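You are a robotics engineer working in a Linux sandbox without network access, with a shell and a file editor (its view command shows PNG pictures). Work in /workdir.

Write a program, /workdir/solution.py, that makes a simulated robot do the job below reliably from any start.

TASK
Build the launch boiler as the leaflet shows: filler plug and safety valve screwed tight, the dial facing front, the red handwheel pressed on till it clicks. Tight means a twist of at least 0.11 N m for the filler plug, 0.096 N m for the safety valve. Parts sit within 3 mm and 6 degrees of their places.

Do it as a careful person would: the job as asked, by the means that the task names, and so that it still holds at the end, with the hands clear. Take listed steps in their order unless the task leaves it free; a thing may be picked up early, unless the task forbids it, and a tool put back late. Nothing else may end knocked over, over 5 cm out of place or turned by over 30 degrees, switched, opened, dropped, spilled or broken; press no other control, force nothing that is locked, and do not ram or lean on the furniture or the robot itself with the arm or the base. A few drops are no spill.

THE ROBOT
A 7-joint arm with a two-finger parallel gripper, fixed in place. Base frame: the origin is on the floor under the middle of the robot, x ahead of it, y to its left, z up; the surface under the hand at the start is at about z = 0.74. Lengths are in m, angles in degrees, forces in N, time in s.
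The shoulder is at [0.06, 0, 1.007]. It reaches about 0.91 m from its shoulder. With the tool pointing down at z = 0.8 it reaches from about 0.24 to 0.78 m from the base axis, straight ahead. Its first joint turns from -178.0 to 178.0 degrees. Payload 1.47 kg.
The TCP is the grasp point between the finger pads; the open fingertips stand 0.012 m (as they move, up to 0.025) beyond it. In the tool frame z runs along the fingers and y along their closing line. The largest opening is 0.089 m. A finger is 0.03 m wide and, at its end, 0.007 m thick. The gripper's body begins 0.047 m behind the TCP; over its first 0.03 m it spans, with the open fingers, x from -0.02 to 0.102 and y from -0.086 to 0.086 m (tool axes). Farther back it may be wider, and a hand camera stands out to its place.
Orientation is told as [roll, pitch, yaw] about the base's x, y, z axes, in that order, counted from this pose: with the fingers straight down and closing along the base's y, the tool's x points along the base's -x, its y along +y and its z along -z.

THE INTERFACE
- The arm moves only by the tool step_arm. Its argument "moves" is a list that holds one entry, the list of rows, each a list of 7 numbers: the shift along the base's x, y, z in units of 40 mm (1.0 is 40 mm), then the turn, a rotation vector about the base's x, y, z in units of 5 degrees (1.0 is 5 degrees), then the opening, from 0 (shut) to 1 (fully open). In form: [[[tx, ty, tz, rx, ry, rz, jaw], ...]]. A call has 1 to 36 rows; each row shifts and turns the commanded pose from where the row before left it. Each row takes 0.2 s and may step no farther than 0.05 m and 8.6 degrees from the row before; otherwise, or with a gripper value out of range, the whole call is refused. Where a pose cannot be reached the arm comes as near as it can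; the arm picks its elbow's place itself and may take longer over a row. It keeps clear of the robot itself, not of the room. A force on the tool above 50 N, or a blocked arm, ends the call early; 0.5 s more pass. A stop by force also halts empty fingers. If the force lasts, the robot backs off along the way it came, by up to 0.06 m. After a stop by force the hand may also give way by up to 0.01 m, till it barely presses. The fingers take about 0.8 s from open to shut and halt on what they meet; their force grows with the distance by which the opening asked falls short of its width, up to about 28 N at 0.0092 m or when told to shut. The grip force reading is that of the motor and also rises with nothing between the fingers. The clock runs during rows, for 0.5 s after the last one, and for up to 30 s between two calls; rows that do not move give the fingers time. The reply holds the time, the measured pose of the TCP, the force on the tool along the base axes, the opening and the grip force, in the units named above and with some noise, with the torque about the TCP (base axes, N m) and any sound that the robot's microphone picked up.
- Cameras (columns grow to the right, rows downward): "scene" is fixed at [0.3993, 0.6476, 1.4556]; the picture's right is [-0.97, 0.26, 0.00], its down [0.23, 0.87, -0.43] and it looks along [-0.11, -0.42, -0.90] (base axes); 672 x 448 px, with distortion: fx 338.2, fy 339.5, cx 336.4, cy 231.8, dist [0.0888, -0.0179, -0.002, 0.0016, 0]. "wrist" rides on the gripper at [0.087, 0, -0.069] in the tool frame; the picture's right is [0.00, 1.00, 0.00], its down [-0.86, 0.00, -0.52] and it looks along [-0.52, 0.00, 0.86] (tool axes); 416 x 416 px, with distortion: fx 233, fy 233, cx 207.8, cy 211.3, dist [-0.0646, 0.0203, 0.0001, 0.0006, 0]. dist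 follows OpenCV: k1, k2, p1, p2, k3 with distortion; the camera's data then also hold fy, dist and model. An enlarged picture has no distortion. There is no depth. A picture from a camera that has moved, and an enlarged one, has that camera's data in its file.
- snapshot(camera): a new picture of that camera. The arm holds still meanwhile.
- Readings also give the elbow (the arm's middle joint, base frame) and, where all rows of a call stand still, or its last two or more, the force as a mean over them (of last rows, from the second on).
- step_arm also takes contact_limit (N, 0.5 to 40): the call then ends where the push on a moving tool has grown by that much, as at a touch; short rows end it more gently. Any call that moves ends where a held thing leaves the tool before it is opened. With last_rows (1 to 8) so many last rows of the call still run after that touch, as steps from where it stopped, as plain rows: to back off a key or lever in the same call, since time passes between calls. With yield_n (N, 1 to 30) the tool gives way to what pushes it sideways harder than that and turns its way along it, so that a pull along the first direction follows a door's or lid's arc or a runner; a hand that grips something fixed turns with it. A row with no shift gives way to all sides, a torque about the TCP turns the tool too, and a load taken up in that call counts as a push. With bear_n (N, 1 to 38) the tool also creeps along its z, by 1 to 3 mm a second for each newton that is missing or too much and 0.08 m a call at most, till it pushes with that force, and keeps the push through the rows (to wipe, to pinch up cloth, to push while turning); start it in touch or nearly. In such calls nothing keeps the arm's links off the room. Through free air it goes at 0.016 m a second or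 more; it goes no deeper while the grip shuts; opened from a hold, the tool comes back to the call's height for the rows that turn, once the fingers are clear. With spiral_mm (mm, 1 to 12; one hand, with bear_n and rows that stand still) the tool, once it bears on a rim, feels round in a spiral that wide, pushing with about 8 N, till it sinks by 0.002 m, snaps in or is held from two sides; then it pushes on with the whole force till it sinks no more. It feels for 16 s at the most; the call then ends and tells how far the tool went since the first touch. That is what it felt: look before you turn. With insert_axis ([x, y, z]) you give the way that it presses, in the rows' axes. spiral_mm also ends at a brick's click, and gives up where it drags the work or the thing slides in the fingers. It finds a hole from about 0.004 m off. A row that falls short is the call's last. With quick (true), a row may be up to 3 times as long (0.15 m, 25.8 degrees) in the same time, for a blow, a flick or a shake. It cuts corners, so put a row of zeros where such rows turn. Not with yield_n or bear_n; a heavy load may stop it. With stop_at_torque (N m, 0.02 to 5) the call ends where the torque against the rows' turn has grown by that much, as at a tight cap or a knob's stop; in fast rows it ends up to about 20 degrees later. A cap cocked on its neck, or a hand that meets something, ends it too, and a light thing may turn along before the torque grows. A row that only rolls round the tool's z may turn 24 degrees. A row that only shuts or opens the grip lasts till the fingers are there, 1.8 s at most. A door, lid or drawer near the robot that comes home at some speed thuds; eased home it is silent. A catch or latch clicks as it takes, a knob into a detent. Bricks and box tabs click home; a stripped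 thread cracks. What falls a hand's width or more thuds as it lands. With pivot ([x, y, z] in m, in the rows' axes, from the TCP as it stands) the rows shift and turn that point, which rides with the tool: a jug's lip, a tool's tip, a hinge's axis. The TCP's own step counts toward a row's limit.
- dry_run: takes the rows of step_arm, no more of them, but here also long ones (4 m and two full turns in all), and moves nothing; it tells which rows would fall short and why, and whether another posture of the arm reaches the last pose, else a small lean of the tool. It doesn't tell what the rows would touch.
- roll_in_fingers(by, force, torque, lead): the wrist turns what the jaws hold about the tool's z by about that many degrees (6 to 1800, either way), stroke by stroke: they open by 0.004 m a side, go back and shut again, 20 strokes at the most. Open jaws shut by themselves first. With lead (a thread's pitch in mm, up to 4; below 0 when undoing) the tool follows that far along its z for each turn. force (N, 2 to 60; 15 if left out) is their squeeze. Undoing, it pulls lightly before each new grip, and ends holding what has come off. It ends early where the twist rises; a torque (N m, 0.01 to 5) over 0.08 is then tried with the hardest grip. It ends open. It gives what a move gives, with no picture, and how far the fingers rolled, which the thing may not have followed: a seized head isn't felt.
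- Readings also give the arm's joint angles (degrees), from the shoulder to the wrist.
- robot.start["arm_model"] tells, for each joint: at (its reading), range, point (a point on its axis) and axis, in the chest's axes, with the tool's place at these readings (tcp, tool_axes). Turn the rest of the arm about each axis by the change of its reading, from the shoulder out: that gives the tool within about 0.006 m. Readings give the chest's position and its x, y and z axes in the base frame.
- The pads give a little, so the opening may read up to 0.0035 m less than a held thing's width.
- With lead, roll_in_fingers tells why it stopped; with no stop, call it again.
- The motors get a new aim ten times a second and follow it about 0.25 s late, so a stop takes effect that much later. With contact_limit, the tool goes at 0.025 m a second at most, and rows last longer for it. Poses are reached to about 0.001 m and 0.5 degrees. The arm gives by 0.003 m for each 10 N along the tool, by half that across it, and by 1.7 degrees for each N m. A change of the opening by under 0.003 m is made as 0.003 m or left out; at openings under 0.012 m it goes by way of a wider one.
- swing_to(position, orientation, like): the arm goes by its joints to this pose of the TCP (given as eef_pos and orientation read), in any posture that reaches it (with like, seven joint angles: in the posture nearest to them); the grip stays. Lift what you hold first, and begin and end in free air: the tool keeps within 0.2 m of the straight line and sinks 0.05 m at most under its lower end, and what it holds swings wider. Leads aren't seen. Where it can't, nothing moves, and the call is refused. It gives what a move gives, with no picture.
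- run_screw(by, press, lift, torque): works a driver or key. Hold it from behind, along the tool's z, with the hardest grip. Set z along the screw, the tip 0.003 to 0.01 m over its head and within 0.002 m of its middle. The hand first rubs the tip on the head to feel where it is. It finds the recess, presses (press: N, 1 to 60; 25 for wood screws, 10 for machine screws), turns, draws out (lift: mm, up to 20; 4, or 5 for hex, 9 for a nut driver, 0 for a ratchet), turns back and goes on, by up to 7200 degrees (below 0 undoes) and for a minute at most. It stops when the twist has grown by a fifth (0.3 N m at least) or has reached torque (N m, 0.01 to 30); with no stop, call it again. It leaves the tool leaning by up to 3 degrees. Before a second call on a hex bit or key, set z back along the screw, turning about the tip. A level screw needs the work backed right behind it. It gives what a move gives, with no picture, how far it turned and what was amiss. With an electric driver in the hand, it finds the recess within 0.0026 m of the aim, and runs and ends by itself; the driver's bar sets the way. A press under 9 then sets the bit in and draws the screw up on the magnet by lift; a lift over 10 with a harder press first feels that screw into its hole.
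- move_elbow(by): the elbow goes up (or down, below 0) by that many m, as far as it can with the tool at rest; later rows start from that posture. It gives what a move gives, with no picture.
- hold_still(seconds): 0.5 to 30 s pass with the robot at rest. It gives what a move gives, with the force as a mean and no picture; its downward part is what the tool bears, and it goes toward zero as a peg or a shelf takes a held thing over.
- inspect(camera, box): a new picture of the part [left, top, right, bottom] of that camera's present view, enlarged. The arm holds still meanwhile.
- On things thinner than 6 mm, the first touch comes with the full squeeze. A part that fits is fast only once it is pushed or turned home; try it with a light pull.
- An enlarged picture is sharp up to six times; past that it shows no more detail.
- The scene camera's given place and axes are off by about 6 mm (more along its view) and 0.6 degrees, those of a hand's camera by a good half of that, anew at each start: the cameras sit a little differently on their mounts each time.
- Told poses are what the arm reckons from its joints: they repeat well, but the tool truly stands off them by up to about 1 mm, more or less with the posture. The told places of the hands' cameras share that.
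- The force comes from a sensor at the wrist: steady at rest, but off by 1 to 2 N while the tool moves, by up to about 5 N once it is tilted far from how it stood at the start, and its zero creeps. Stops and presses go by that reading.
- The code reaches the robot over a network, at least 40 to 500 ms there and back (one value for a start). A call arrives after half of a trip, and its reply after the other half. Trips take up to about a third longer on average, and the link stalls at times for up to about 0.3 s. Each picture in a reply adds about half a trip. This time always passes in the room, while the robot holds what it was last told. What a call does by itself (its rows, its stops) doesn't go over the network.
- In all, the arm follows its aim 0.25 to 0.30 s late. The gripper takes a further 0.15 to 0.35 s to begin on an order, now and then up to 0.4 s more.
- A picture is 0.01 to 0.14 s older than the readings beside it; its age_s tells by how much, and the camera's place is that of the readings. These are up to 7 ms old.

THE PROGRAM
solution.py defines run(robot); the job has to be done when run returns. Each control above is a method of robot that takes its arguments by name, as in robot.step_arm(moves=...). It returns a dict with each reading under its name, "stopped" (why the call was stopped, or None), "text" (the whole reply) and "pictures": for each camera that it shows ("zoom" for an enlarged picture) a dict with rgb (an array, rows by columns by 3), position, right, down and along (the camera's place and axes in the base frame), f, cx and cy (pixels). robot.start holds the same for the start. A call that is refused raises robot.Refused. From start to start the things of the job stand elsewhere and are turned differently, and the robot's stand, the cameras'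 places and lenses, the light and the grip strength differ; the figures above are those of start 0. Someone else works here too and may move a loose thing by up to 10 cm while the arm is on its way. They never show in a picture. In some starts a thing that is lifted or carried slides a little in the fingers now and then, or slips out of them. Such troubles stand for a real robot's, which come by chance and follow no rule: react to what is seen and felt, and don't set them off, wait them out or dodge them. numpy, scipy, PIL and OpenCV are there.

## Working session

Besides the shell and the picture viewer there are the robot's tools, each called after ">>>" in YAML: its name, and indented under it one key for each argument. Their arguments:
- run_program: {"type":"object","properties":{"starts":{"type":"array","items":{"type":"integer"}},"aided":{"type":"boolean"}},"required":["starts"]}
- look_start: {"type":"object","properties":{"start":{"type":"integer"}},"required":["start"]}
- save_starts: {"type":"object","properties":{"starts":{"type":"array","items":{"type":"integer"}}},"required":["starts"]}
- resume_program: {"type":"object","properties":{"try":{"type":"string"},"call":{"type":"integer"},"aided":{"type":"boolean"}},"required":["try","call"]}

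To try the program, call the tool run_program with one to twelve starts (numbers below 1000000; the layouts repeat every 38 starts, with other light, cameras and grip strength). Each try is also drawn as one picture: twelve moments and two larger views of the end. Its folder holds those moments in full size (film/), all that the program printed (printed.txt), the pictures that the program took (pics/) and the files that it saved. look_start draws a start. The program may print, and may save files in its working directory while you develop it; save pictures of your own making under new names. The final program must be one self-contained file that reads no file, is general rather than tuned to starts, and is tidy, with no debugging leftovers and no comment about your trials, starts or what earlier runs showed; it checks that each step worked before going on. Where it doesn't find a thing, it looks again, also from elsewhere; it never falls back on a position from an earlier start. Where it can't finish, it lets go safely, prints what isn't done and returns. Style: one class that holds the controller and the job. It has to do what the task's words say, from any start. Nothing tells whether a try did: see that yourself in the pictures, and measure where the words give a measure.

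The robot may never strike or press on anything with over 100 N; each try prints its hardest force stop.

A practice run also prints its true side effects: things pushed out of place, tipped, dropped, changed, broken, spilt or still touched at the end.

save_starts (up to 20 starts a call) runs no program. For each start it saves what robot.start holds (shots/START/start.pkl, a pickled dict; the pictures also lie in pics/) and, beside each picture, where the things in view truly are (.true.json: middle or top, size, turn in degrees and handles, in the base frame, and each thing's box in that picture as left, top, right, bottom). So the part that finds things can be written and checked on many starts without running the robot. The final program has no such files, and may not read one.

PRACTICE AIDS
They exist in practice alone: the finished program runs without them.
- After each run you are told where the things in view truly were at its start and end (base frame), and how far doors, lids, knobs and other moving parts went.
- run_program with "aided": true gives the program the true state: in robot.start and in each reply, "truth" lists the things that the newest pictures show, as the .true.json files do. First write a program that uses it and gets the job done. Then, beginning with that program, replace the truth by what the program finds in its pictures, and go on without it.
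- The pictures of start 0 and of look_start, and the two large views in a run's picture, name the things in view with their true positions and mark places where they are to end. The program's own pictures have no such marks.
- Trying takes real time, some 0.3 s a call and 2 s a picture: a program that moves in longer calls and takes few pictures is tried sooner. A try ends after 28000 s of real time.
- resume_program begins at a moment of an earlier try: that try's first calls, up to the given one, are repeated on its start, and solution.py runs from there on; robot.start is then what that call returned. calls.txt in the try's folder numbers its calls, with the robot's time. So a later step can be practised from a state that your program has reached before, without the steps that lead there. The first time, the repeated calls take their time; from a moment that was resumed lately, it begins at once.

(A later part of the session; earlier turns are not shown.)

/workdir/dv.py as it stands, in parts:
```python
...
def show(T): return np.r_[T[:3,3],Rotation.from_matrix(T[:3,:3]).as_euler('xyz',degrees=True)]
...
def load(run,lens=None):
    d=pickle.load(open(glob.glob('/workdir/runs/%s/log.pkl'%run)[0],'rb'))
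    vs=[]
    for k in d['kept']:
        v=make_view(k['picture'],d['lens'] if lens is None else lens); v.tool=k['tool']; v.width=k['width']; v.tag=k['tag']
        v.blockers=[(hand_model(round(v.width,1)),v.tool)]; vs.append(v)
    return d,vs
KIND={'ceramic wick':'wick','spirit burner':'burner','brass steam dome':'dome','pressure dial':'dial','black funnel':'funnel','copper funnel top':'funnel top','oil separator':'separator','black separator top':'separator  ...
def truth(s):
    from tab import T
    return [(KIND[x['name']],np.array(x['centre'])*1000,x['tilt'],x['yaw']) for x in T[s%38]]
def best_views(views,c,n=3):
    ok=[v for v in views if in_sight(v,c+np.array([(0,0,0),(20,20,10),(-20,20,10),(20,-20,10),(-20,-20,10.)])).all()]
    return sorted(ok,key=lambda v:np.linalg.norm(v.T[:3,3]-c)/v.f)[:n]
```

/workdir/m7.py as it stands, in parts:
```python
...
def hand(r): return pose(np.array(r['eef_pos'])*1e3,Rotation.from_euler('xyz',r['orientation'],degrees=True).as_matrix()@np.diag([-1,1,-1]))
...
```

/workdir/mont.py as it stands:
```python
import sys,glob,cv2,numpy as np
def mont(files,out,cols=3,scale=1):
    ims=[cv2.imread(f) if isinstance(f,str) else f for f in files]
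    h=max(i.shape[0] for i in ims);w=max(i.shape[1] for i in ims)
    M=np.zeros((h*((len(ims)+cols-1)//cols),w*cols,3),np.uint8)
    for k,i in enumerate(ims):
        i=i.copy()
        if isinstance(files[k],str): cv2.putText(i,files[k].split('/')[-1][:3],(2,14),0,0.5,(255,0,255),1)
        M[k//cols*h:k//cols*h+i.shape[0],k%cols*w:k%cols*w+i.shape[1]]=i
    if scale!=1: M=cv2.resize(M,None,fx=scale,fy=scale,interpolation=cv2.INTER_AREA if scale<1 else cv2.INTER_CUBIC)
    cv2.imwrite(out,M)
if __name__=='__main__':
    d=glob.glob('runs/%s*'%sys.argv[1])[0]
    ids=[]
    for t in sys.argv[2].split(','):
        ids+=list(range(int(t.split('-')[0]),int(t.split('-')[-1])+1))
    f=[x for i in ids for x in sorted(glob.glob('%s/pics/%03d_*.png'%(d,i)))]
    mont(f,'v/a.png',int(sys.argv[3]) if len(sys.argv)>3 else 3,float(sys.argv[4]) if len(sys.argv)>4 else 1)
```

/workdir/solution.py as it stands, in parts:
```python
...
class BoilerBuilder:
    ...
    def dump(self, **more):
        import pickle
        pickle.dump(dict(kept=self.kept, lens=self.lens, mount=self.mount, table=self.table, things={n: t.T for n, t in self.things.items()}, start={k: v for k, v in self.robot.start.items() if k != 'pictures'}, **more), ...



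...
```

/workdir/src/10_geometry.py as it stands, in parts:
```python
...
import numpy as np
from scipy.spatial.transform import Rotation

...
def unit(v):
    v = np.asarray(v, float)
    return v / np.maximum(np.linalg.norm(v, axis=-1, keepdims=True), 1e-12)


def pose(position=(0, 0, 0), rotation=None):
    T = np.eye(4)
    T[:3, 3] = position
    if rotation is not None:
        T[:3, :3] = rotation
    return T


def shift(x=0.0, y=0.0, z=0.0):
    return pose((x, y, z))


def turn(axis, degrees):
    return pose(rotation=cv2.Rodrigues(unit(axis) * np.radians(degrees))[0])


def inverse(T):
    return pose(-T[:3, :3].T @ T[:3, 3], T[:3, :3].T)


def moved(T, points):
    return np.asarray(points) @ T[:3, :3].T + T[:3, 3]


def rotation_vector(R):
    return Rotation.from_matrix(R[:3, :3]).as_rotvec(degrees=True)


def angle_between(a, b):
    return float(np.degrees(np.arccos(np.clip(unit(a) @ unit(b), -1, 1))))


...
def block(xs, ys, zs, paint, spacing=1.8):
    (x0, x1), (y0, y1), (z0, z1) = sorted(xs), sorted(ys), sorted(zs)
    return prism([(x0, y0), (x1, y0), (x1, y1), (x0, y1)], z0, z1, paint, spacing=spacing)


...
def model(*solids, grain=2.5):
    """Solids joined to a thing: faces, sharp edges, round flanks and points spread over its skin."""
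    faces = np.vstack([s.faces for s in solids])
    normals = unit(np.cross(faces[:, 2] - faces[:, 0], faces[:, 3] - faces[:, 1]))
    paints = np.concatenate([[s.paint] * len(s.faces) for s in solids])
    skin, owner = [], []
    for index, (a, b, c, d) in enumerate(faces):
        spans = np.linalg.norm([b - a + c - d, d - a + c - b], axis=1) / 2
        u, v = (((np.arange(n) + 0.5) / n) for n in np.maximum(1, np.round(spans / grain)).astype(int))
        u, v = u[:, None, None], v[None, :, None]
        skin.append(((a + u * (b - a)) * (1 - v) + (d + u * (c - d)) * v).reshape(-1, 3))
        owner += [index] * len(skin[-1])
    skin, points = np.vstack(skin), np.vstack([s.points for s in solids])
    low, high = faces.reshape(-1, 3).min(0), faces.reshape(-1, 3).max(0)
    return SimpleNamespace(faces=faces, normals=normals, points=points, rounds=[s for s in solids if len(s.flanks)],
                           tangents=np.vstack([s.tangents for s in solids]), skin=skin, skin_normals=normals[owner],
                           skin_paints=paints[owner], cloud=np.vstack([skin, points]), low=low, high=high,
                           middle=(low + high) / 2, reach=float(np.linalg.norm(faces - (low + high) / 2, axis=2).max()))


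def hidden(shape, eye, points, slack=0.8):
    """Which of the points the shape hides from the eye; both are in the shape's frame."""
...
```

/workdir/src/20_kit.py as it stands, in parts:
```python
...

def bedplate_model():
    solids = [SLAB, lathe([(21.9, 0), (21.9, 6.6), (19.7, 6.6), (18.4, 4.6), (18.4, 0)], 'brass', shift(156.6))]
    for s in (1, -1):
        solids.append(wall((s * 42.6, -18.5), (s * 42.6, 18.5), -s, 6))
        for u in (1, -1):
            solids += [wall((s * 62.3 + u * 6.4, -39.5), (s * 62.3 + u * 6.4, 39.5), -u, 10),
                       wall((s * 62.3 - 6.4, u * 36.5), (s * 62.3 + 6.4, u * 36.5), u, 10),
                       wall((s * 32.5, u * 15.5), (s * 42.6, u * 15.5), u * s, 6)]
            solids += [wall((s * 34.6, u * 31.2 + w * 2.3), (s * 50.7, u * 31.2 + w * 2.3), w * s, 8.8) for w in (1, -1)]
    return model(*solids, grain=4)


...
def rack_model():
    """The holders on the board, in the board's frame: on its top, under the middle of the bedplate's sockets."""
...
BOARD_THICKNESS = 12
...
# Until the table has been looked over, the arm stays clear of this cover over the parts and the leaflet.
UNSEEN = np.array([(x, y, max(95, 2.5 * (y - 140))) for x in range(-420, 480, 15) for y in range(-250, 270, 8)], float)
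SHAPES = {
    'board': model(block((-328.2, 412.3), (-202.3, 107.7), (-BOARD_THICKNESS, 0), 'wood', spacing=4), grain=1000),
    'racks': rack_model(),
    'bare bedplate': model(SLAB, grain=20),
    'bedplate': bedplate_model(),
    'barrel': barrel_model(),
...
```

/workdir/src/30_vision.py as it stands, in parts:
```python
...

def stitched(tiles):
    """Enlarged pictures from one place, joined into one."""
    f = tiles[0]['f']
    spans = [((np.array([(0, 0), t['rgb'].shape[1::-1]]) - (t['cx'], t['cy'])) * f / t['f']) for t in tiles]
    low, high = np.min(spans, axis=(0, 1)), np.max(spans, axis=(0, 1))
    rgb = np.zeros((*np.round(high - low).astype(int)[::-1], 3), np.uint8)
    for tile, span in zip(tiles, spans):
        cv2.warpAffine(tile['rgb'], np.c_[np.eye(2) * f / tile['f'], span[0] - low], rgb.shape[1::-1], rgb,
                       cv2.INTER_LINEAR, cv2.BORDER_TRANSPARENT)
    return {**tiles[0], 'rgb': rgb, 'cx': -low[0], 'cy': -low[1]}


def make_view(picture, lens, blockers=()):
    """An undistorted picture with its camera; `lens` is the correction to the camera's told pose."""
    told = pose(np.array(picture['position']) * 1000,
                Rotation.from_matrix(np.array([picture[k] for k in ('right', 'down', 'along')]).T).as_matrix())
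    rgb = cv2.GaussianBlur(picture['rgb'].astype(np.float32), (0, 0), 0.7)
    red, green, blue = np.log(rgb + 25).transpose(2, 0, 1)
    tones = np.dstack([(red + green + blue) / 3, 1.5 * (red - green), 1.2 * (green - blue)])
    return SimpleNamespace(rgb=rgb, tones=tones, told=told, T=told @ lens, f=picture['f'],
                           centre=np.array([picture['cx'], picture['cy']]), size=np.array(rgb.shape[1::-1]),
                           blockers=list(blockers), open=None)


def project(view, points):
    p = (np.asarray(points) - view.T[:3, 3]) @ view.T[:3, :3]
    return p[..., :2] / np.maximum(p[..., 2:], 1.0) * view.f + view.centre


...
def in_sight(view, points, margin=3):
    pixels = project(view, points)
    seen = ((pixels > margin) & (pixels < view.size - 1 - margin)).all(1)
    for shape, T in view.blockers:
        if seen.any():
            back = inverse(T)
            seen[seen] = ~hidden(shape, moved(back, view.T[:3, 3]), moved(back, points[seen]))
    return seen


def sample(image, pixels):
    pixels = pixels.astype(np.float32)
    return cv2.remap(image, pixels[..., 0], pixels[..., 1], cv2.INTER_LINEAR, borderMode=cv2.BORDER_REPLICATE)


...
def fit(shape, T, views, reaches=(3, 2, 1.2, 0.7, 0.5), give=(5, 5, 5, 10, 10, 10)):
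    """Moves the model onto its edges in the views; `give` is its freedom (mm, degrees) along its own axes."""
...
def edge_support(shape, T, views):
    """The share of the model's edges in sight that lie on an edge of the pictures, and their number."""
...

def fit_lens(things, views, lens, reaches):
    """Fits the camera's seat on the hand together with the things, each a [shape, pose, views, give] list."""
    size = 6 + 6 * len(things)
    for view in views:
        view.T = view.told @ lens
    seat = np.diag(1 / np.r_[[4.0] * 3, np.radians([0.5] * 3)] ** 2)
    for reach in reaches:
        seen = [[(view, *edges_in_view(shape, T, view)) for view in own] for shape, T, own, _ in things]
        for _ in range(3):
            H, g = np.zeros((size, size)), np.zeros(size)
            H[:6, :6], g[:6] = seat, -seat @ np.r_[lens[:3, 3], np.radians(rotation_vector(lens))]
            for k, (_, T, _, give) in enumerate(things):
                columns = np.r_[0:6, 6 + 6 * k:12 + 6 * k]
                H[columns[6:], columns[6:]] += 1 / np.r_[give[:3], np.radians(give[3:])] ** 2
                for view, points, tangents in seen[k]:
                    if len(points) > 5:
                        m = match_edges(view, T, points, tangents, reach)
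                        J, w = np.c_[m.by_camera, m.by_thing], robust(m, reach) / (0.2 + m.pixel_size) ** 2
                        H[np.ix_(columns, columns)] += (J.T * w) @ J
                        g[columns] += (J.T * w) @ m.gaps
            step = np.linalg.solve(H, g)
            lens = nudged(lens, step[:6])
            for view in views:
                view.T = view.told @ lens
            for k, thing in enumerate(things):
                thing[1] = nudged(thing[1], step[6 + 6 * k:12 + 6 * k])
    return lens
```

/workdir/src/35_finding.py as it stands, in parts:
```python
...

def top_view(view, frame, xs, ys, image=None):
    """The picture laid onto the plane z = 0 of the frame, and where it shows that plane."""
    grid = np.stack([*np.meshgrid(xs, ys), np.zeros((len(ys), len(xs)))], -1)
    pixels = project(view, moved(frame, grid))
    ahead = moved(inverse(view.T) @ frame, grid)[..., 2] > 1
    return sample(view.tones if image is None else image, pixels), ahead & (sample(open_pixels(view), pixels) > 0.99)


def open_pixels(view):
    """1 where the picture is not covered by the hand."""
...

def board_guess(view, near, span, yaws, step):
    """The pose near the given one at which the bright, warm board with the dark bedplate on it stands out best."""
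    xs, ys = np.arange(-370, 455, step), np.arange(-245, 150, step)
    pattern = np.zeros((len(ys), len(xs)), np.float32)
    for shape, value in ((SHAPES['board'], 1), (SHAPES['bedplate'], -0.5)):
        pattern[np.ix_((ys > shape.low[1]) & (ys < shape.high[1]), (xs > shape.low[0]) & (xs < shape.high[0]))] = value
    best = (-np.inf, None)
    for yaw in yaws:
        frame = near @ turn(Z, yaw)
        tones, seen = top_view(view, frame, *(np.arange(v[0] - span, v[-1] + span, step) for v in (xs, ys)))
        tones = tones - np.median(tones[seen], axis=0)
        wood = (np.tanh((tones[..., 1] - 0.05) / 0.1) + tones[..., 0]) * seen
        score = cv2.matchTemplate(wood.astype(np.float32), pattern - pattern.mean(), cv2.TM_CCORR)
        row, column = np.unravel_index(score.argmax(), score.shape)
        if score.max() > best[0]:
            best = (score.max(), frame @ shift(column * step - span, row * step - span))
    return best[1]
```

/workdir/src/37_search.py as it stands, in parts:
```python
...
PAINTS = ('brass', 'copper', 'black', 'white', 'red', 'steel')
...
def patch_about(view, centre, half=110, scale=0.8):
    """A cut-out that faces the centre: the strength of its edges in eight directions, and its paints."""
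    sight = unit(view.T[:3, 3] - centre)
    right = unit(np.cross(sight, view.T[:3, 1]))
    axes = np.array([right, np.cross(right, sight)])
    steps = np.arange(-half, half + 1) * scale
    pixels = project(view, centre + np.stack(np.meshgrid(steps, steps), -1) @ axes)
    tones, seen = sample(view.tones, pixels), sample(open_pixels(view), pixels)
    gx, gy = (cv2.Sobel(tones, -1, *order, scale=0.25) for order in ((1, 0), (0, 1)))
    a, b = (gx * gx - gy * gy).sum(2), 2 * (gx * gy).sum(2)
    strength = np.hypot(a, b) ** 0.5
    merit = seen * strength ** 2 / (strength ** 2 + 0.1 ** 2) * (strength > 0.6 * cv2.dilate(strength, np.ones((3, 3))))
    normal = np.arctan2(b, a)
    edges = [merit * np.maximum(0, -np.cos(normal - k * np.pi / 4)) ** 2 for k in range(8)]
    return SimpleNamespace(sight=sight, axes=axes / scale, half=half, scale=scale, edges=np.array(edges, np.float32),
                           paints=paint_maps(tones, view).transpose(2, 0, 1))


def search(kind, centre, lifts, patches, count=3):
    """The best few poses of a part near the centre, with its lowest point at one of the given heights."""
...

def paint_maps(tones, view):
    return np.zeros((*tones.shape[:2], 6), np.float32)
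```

View /workdir/v/a.png

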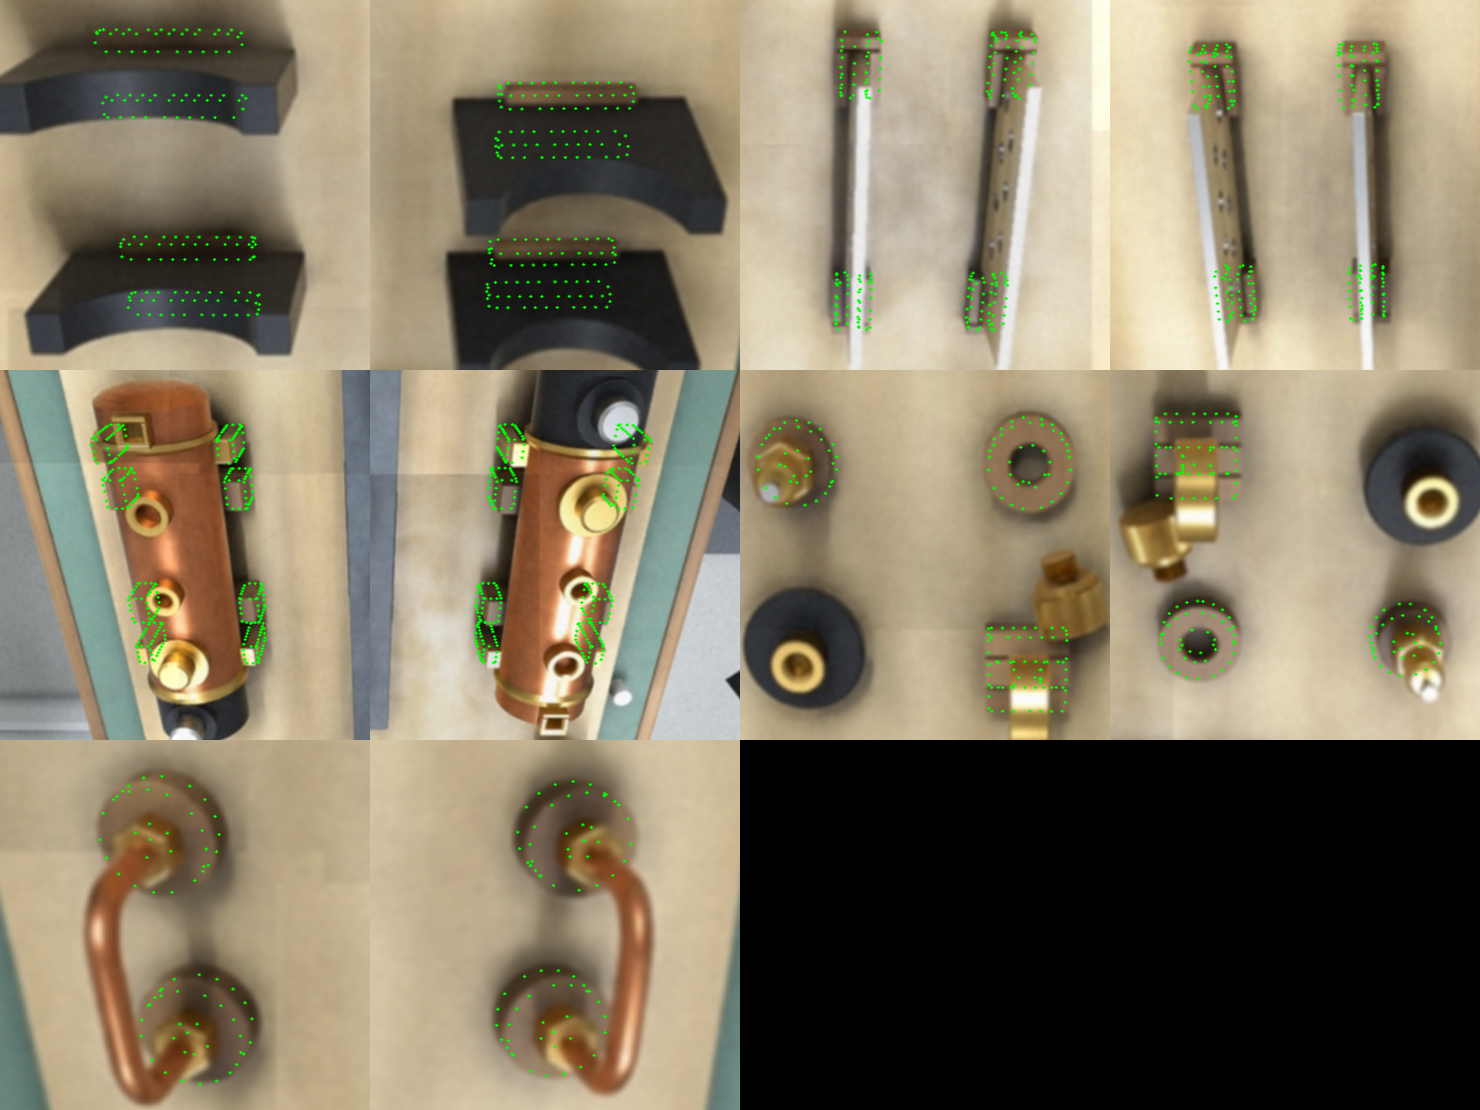

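```bash
cd /workdir && python3 - <<'E'
s=open('src/20_kit.py').read()
s=s.replace('(-328.2, 412.3), (-202.3, 107.7)','(-328.2, 412.5), (-202.8, 107.4)')
s=s.replace("""    'racks': rack_model(),""","""    'leaflet': model(block((-210, 210), (0, 2), (0, 297), 'white', spacing=6), grain=8),
    'racks': rack_model(),""")
open('src/20_kit.py','w').write(s)
s=open('src/30_vision.py').read()
i=s.index('def stitched'); j=s.index('def make_view')
s=s[:i]+'''def stitched(tiles):
    """Enlarged pictures from one place, evened out in brightness and joined into one."""
    f = tiles[0]['f']
    spans = [((np.array([(0, 0), t['rgb'].shape[1::-1]]) - (t['cx'], t['cy'])) * f / t['f']) for t in tiles]
    low, high = np.min(spans, axis=(0, 1)), np.max(spans, axis=(0, 1))
    rgb = np.zeros((*np.round(high - low).astype(int)[::-1], 3), np.float32)
    for tile, span in zip(tiles, spans):
        part = cv2.warpAffine(tile['rgb'].astype(np.float32), np.c_[np.eye(2) * f / tile['f'], span[0] - low],
                              rgb.shape[1::-1], borderValue=(np.nan,) * 3)
        both = (rgb[..., 1] > 0) & (part[..., 1] > 20) & (part[..., 1] < 230)
        if both.sum() > 200:
            part *= np.median(rgb[both, 1] / part[both, 1])
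        rgb = np.where(np.isnan(part), rgb, part)
    return {**tiles[0], 'rgb': rgb, 'cx': -low[0], 'cy': -low[1]}


'''+s[j:]
s=s.replace('def fit_lens(things, views, lens, reaches):','def fit_lens(things, views, lens, reaches, play=(4.0, 0.5)):')
s=s.replace('''    seat = np.diag(1 / np.r_[[4.0] * 3, np.radians([0.5] * 3)] ** 2)
''','''    seat, start = np.diag(1 / np.repeat((play[0], np.radians(play[1])), 3) ** 2), lens
''').replace('''            H[:6, :6], g[:6] = seat, -seat @ np.r_[lens[:3, 3], np.radians(rotation_vector(lens))]
''','''            away = inverse(start) @ lens
            H[:6, :6], g[:6] = seat, -seat @ np.r_[away[:3, 3], np.radians(rotation_vector(away))]
''')
s=s.replace("def make_view(picture, lens, blockers=()):","def make_view(picture, lens):").replace("blockers=list(blockers), open=None)","blockers=[], open=None, paints=None)")
open('src/30_vision.py','w').write(s)
s=open('src/10_geometry.py').read()
s=s.replace("faces=faces, normals=normals, points=points,","faces=faces, normals=normals, paints=paints, points=points,").replace("from scipy.spatial.transform import Rotation","from scipy.spatial import cKDTree\nfrom scipy.spatial.transform import Rotation\nfrom scipy.special import expit")
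open('src/10_geometry.py','w').write(s)
s=open('src/37_search.py').read()
i=s.index('def paint_maps')
s=s[:i]+'''def wood_tone(views, board):
    """The board's colour, against which all other colours are judged."""
    spots = moved(board, [(x, y, 0) for x in range(-320, 410, 8) for y in range(-195, 105, 8)])
    tones = np.vstack([sample(view.tones, project(view, spots[in_sight(view, spots)])[None])[0] for view in views])
    return np.median(tones[tones[:, 0] > np.median(tones[:, 0]) - 0.15], axis=0)


def paint_maps(tones, wood):
    """How much each pixel looks like each of the PAINTS."""
    light, red, yellow = np.moveaxis(tones - wood, -1, 0)
    not_green, scarlet = expit((red + 0.32) / 0.03), expit((red - 2 * yellow - 0.8) / 0.1)
    return np.dstack([expit((yellow - 0.15) / 0.04) * expit((yellow + 0.15 - red) / 0.05),
                      expit((red - 0.25) / 0.05) * expit((red - yellow - 0.08) / 0.05) * (1 - scarlet),
                      expit((-0.68 - light) / 0.08) * expit((0.02 - yellow) / 0.04) * not_green,
                      expit((-0.13 - yellow) / 0.035) * expit((light + 0.12) / 0.08) * not_green,
                      scarlet, np.full_like(light, 0.6)]).astype(np.float32)


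def blobs(views, paint, frame, xs, ys, cloud):
    """Places, best first, at which all views agree on a patch of the paint away from the cloud of known things."""
    best, level = np.zeros((len(ys), len(xs))), np.zeros((len(ys), len(xs)))
    known = cKDTree(moved(inverse(frame), cloud))
    for height in (-5, 7, 19):
        total = count = 0
        for view in views:
            share, seen = top_view(view, frame @ shift(z=height), xs, ys, view.paints[..., PAINTS.index(paint)])
            weight = seen * (view.f / np.linalg.norm(np.stack([*np.meshgrid(xs, ys), 0 * share], -1)
                                                     - moved(inverse(frame), view.T[:3, 3]), axis=2)) ** 2
            total, count = total + weight * np.log(share + 0.08), count + weight
        fused = (np.exp(total / np.maximum(count, 1e-6)) - 0.08) * (count > 0)
        peak = cv2.GaussianBlur(fused, (0, 0), 3.5 / (xs[1] - xs[0])) - 0.8 * cv2.GaussianBlur(fused, (0, 0), 22 / (xs[1] - xs[0]))
        level[peak > best], best = height, np.maximum(best, peak)
    rows, columns = np.nonzero((best > 0.04) & (best >= cv2.dilate(best, np.ones((9, 9)))))
    spots = np.c_[xs[columns], ys[rows], level[rows, columns]]
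    return [moved(frame, spots[k]) for k in np.argsort(-best[rows, columns]) if known.query(spots[k])[0] > 5]


def paint_match(shape, T, view):
    """How well the model's paints agree with the picture, and how much of them lies just outside its outline."""
    eye = moved(inverse(T), view.T[:3, 3])
    front = np.flatnonzero(np.einsum('ij,ij->i', shape.normals, shape.faces[:, 0] - eye) < 0)
    front = front[np.argsort(-np.linalg.norm(shape.faces[front].mean(1) - eye, axis=1))]
    scale = np.linalg.norm(eye - shape.middle) / view.f / 0.5
    corners = project(view, moved(T, shape.faces[front])) * scale
    low = corners.min((0, 1)) - 12
    labels = np.full(np.ceil(corners.max((0, 1)) + 12 - low).astype(int)[::-1], 255, np.uint8)
    for face, paint in zip(np.rint(corners - low).astype(np.int32), shape.paints[front]):
        cv2.fillConvexPoly(labels, face, PAINTS.index(paint))
    pixels = (np.stack(np.meshgrid(*map(np.arange, labels.shape[::-1])), -1) + low) / scale
    paints, seen = sample(view.paints, pixels), sample(open_pixels(view), pixels) > 0.9
    away = cv2.distanceTransform((labels == 255).astype(np.uint8), cv2.DIST_L2, 3)
    inside, round_it = seen & (away == 0), seen & (away > 3) & (away < 9)
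    if inside.sum() < 30 or round_it.sum() < 30:
        return None
    return paints[inside, labels[inside]].mean(), paints[round_it, np.bincount(labels[inside]).argmax()].mean()


def rate(shape, T, views):
    """How well a pose explains the views: the share of edges found, the evidence they give, and the paints."""
    support, count = edge_support(shape, T, views)
    matches = [m for m in (paint_match(shape, T, view) for view in views) if m is not None]
    inside, outside = np.mean(matches, axis=0) if matches else (0, 0)
    return SimpleNamespace(T=T, support=support, evidence=(support - 0.3) * count / len(views), inside=inside, outside=outside)
'''
s=s.replace("paints=paint_maps(tones, view).transpose(2, 0, 1)","paints=sample(view.paints, pixels).transpose(2, 0, 1) * seen")
open('src/37_search.py','w').write(s)
E
cat >> dv.py <<'E'
RACKED={'saddle 1':('saddle',shift(-158,40)),'saddle 2':('saddle',shift(-216.5,40)),'shield 1':('shield',shift(-243.2,-51.5)),'shield 2':('shield',shift(-243.2,-103)),'barrel':('barrel',shift(31,-146,33.2)),'bend':('bend',shift(297.3,-167,2))}
def survey(s,steady=True):
    d,vs=load('01[3-9]_start%d'%s); vs=[v for v in vs if v.tag=='sweep']; B=d['things']['board']; wide=vs[1::2]; vs=vs[::2]
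    wood=wood_tone(vs,B)
    for v in vs+wide: v.paints=paint_maps(v.tones,wood)
    if steady:
        for v in vs: fit_lens([[SHAPES['board'],B,[v],(1e-3,)*6],[SHAPES['bedplate'],d['things']['bedplate'],[v],(1e-3,)*6]],[v],d['lens'],(4,2.5,1.5,1),(0.7,0.15))
    return d,B,vs,wide
E
cat > t4.py <<'E'
from dv import *
ims=[]
for s in (5,7,32,35):
    d,B,vs,wide=survey(s)
    print([show(inverse(v.told@d['lens'])@v.T) for v in vs][:3])
    cloud=np.vstack([moved(B@T,SHAPES[k].cloud) for k,T in RACKED.values()]+[moved(d['things']['bedplate'],SHAPES['bedplate'].cloud)])
    xs,ys=np.arange(-440,500,2.0),np.arange(-260,215,2.0)
    acc=0;n=0
    for v in vs:
        im,seen=top_view(v,B,xs,ys,v.rgb); w=seen*np.exp(-((xs[None]-moved(inverse(B),v.T[:3,3])[0])/120)**2); acc=acc+im*w[...,None]; n=n+w
    im=cv2.resize((acc/np.maximum(n,1e-12)[...,None])[...,::-1].clip(0,255).astype(np.uint8),None,fx=1.6,fy=1.6)
    t=time.time()
    for p,c in zip(PAINTS[:5],((255,0,255),(0,255,0),(255,255,0),(255,0,0),(0,0,0))):
        b=blobs(vs,p,B,xs,ys,cloud)
        for k,q in enumerate(b):
            q=(moved(inverse(B),q)[:2]-(xs[0],ys[0]))/2*1.6; cv2.circle(im,(int(q[0]),int(q[1])),2,c,-1); cv2.putText(im,str(k),(int(q[0])+3,int(q[1])-3),0,0.4,c,1)
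    print(time.time()-t)
    ims.append(im)
mont(ims,'v/a.png',2)
E
python3 t4.py
```

```text
[array([ 0.15,  0.2 ,  0.4 , -0.04, -0.04, -0.02]), array([ 0.35, -0.42, -0.04, -0.02, -0.09, -0.07]), array([-0.21,  0.24,  0.54,  0.04, -0.12, -0.1 ])]
1.0717365741729736
[array([-0.26,  0.46,  0.74, -0.01, -0.14, -0.08]), array([ 0.91,  0.23,  0.17, -0.05, -0.11, -0.13]), array([ 0.33,  0.44, -0.27, -0.02,  0.03, -0.02])]
1.0789422988891602
[array([-0.14,  0.5 ,  0.71,  0.03, -0.1 , -0.08]), array([ 0.14,  0.49, -0.23,  0.  , -0.07, -0.09]), array([-0.  ,  0.48, -0.82,  0.01,  0.  , -0.03])]
1.0864019393920898
[array([-0.04,  0.54,  0.92, -0.02, -0.08, -0.05]), array([ 0.58,  0.27, -0.13,  0.02, -0.11, -0.09]), array([ 0.1 ,  0.33, -0.65, -0.02, -0.02, -0.03])]
1.0692319869995117
```

View /workdir/v/a.png

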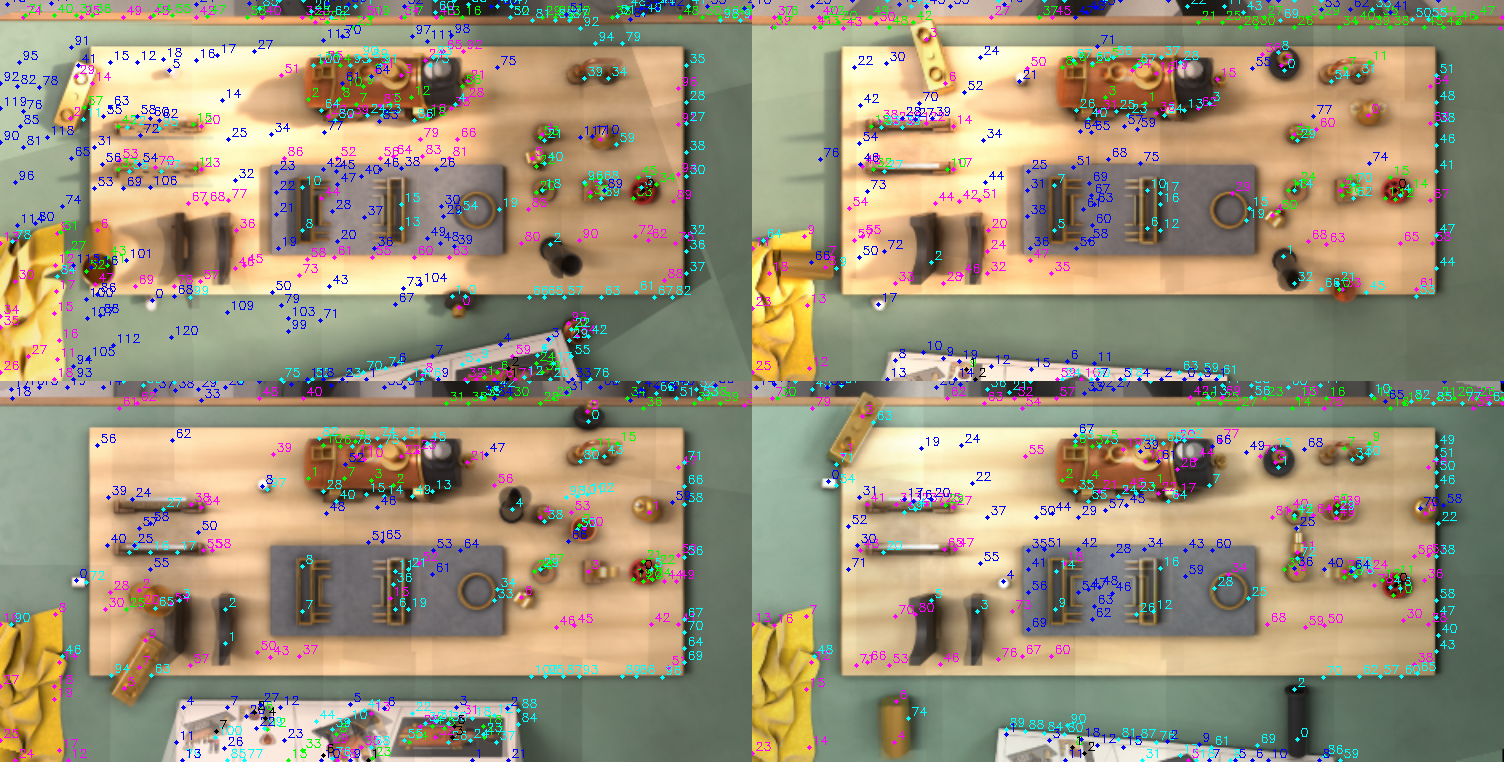

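```bash
cd /workdir && python3 - <<'E'
s=open('src/30_vision.py').read()
s=s.replace('''        if seen.any():
            back = inverse(T)
            seen[seen] = ~hidden(shape, moved(back, view.T[:3, 3]), moved(back, points[seen]))
''','''        back = inverse(T)
        eye, p = moved(back, view.T[:3, 3]), moved(back, points)
        near = seen & (np.linalg.norm(np.cross(unit(p - eye), shape.middle - eye), axis=1) < shape.reach)
        if near.any():
            seen[near] = ~hidden(shape, eye, p[near])
''')
open('src/30_vision.py','w').write(s)
s=open('src/35_finding.py').read()
i=s.index('def top_view'); j=s.index('def board_guess')
s=s[:i]+'''def top_view(view, frame, xs, ys, image, mask):
    """An image of the view laid onto the plane z = 0 of the frame, and where the mask leaves it in sight."""
    grid = np.stack([*np.meshgrid(xs, ys), np.zeros((len(ys), len(xs)))], -1)
    pixels = project(view, moved(frame, grid))
    return sample(image, pixels), (moved(inverse(view.T) @ frame, grid)[..., 2] > 1) & (sample(mask, pixels) > 0.99)


def uncovered(view, solids, margin):
    """1 where the picture shows none of the (shape, pose) pairs; flat ground doesn't count."""
    mask = np.pad(view.rgb[1:-1, 1:-1].max(2) > 0, 1).astype(np.uint8)
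    for shape, T in solids:
        for face in project(view, moved(T, shape.faces[~np.isin(shape.paints, ('wood', 'grey'))])):
            cv2.fillConvexPoly(mask, face.clip(-20000, 20000).astype(np.int32), 0)
    return cv2.erode(mask, np.ones((2 * margin + 1,) * 2, np.uint8)).astype(np.float32)


def open_pixels(view):
    """1 where the picture is not covered by the hand."""
    if view.open is None:
        view.open = uncovered(view, view.blockers[:1], 5)
    return view.open


'''+s[j:]
s=s.replace("for v in (xs, ys)))","for v in (xs, ys)),\n                               view.tones, open_pixels(view))")
s+='''

def leaflet_guess(views, board, wood):
    """The pose of the leaflet, which leans back behind the board: where its white rim borders on something else."""
    rim = [(x, 5) for x in np.linspace(-205, 205, 14)] + [(s * 205, z) for s in (1, -1) for z in np.linspace(20, 150, 6)]
    beyond = [(x, -7) for x in np.linspace(-205, 205, 14)] + [(s * 218, z) for s in (1, -1) for z in np.linspace(20, 150, 6)]
    lean = turn(X, -30)
    spots = moved(lean, np.insert(np.array(rim + beyond), 1, 0, axis=1))
    places = moved(board, [(x, y, -BOARD_THICKNESS) for x in range(-300, 400, 8) for y in range(120, 380, 6)])
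    papers = []
    for view in views:
        light, red, yellow = np.moveaxis(view.tones - wood, -1, 0)
        papers.append((expit((-0.1 - yellow) / 0.03) * expit((red + 0.29) / 0.03) * expit((light + 0.7) / 0.1) * open_pixels(view)))
    best = (-np.inf, None)
    for yaw in np.arange(-40, 41, 2.5):
        R = (board @ turn(Z, yaw))[:3, :3]
        score = 0
        for view, paper in zip(views, papers):
            values = sample(np.dstack([paper, open_pixels(view)]).astype(np.float32), project(view, places[:, None] + spots @ R.T))
            inside, outside = np.split(values, 2, axis=1)
            score = score + ((inside[..., 0] - outside[..., 0]) * inside[..., 1] * outside[..., 1]).sum(1)
        if score.max() > best[0]:
            best = (score.max(), pose(places[score.argmax()], R) @ lean)
    return best[1]
'''
open('src/35_finding.py','w').write(s)
s=open('src/37_search.py').read()
i=s.index('def blobs'); j=s.index('def paint_match')
s=s[:i]+'''def blobs(views, frame, xs, ys, known):
    """For each paint the places, best first, at which the views agree on a patch of it that is no known thing."""
    masks = [uncovered(view, known, 3) * open_pixels(view) for view in views]
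    best, level = np.zeros((2, len(ys), len(xs), len(PAINTS)))
    for height in (-5, 7, 19):
        total, count = 0, 0
        for view, mask in zip(views, masks):
            shares, seen = top_view(view, frame @ shift(z=height), xs, ys, view.paints, mask)
            eye = moved(inverse(frame), view.T[:3, 3])
            weight = (seen * view.f ** 2 / ((xs - eye[0]) ** 2 + (ys[:, None] - eye[1]) ** 2 + eye[2] ** 2))[..., None]
            total, count = total + weight * np.log(shares + 0.08), count + weight
        fused = np.exp((total + 0.3 * np.log(0.08)) / (count + 0.3)) - 0.08
        peak = cv2.GaussianBlur(fused, (0, 0), 3.5 / (xs[1] - xs[0])) - 0.8 * cv2.GaussianBlur(fused, (0, 0), 22 / (xs[1] - xs[0]))
        level[peak > best], best = height, np.maximum(best, peak)
    tops = (best > 0.03) & (best >= cv2.dilate(best, np.ones((9, 9))))
    places = {}
    for k, paint in enumerate(PAINTS):
        rows, columns = np.nonzero(tops[..., k])
        places[paint] = moved(frame, np.c_[xs[columns], ys[rows], level[rows, columns, k]])[np.argsort(-best[rows, columns, k])]
    return places


'''+s[j:]
open('src/37_search.py','w').write(s)
E
cat > t5.py <<'E'
from dv import *
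LOOSE={'burner':'brass','separator':'brass','dome':'brass','dial':'brass','plug':'brass','valve':'brass','funnel':'black','separator top':'black','funnel top':'copper','wheel':'red','wick':'white'}
res={}
ims=[]
for s in [int(a) for a in sys.argv[1:]]:
    t=time.time()
    d,B,vs,wide=survey(s)
    L=leaflet_guess(wide,B,wood_tone(vs,B)); L=fit(SHAPES['leaflet'],L,wide,(8,5,3,2),(8,5,5,1,.3,2))
    known=[(SHAPES[k],B@T) for k,T in RACKED.values()]+[(SHAPES['bedplate'],d['things']['bedplate']),(SHAPES['leaflet'],L)]
    for v in vs: v.blockers+=known[:5]+known[-1:]
    xs,ys=np.arange(-440,500,2.0),np.arange(-242,215,2.0)
    pl=blobs(vs,B,xs,ys,known); t1=time.time()-t
    tr=truth(s); H=[]
    for paint,n in (('brass',20),('black',6),('copper',5),('red',2),('white',8)):
        for rank,c in enumerate(pl[paint][:n]):
            V=best_views(vs,c)
            if len(V)<2: continue
            P=[patch_about(v,c) for v in V]
            for kind in LOOSE:
                if LOOSE[kind]!=paint: continue
                for sc,T in search(kind,c,d['table']+np.array([0,4,8,12]),P): H.append((kind,sc,T,V,rank))
    t2=time.time()-t; R=[]
    for kind in LOOSE:
        for _,sc,T,V,rank in sorted([h for h in H if h[0]==kind],key=lambda h:-h[1])[:14]:
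            sh=SHAPES[kind]; T=fit(sh,T,V,(3,2,1.2,.7),(5,5,4,12,12,12)); r=rate(sh,T,V); r.kind=kind; r.coarse=sc; r.rank=rank
            r.err=min([(np.linalg.norm(moved(T,sh.middle)-c),angle_between(T[:3,2],Z)-tilt) for k,c,tilt,_ in tr if k==kind] or [(-1,0)])
            R.append(r)
    res[s]=dict(R=R,L=L,B=B)
    print(s,'leaflet',show(inverse(B)@L),'%.2f'%edge_support(SHAPES['leaflet'],L,wide)[0],'t %.0f %.0f %.0f'%(t1,t2,time.time()-t))
    pickle.dump(res[s],open('det_%d.pkl'%s,'wb'))
E
export OMP_NUM_THREADS=1 OPENBLAS_NUM_THREADS=1; (python3 t5.py 0 2 3 4 5 7 &  python3 t5.py 10 17 20 27 32 35; wait)
```

```text
10 leaflet [ 83.79 203.31  -9.71 -29.67   0.21  -1.95] 0.76 t 4 15 19
17 leaflet [ 32.92 206.41  -7.87 -29.63   0.27 -12.59] 0.79 t 4 14 18
20 leaflet [ 31.   198.   -10.14 -29.58   0.47   1.48] 0.57 t 3 14 18
27 leaflet [ -8.6  185.22 -11.8  -29.46   0.42  -4.2 ] 0.63 t 4 15 19
32 leaflet [ -4.25 140.8   -7.49 -30.04   0.16   0.42] 0.71 t 4 12 16
35 leaflet [ 77.78 194.71  -8.4  -30.05   0.06   4.98] 0.77 t 4 14 18
0 leaflet [171.76 205.1   -7.5  -30.52  -0.    12.38] 0.80 t 4 16 20
2 leaflet [-44.62 188.35 -11.7  -28.88  -0.27  -3.74] 0.83 t 4 14 18
3 leaflet [-10.01 143.24 -10.2  -29.52   0.36   3.75] 0.82 t 3 13 17
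4 leaflet [ -2.72 198.42  -7.49 -30.25   0.19  11.1 ] 0.70 t 4 14 18
5 leaflet [ 56.17 198.36  -7.04 -29.93   0.12 -12.3 ] 0.79 t 3 14 18
7 leaflet [-54.84 197.38  -9.03 -30.1   -0.17   4.13] 0.79 t 4 12 17
```

```bash
cd /workdir && sed -i 's/max(95, 2.5 \* (y - 140))/max(95, 1.75 * (y - 110))/' src/20_kit.py && cat > t6.py <<'E'
from dv import *
S=(0,2,3,4,5,7,10,17,20,27,32,35)
def q(r): return r.evidence*(r.inside-r.outside+0.1)
for kind in sys.argv[1:]:
    print(kind)
    for s in S:
        R=[r for r in pickle.load(open('det_%d.pkl'%s,'rb'))['R'] if r.kind==kind]; R.sort(key=lambda r:-q(r))
        f=lambda r:'s%.2f ev%3.0f i%.2f o%.2f c%.2f r%2d e%3.0f/%4.0f'%(r.support,r.evidence,r.inside,r.outside,r.coarse,r.rank,*r.err)
        far=[r for r in R if np.linalg.norm(moved(r.T,SHAPES[kind].middle)-moved(R[0].T,SHAPES[kind].middle))>20]
        near=[r for r in R[1:] if r not in far and angle_between(r.T[:3,2],R[0].T[:3,2])>20]
        print('%2d'%s,f(R[0]),'|',f(near[0]) if near else '','|',' ; '.join(f(r) for r in far[:1]))
E
python3 t6.py plug valve wick dial wheel
```

```text
plugTraceback (most recent call last):
  File "/workdir/t6.py", line 10, in <module>
    near=[r for r in R[1:] if r not in far and angle_between(r.T[:3,2],R[0].T[:3,2])>20]
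                              ^^^^^^^^^^^^
ValueError: The truth value of an array with more than one element is ambiguous. Use a.any() or a.all()
```

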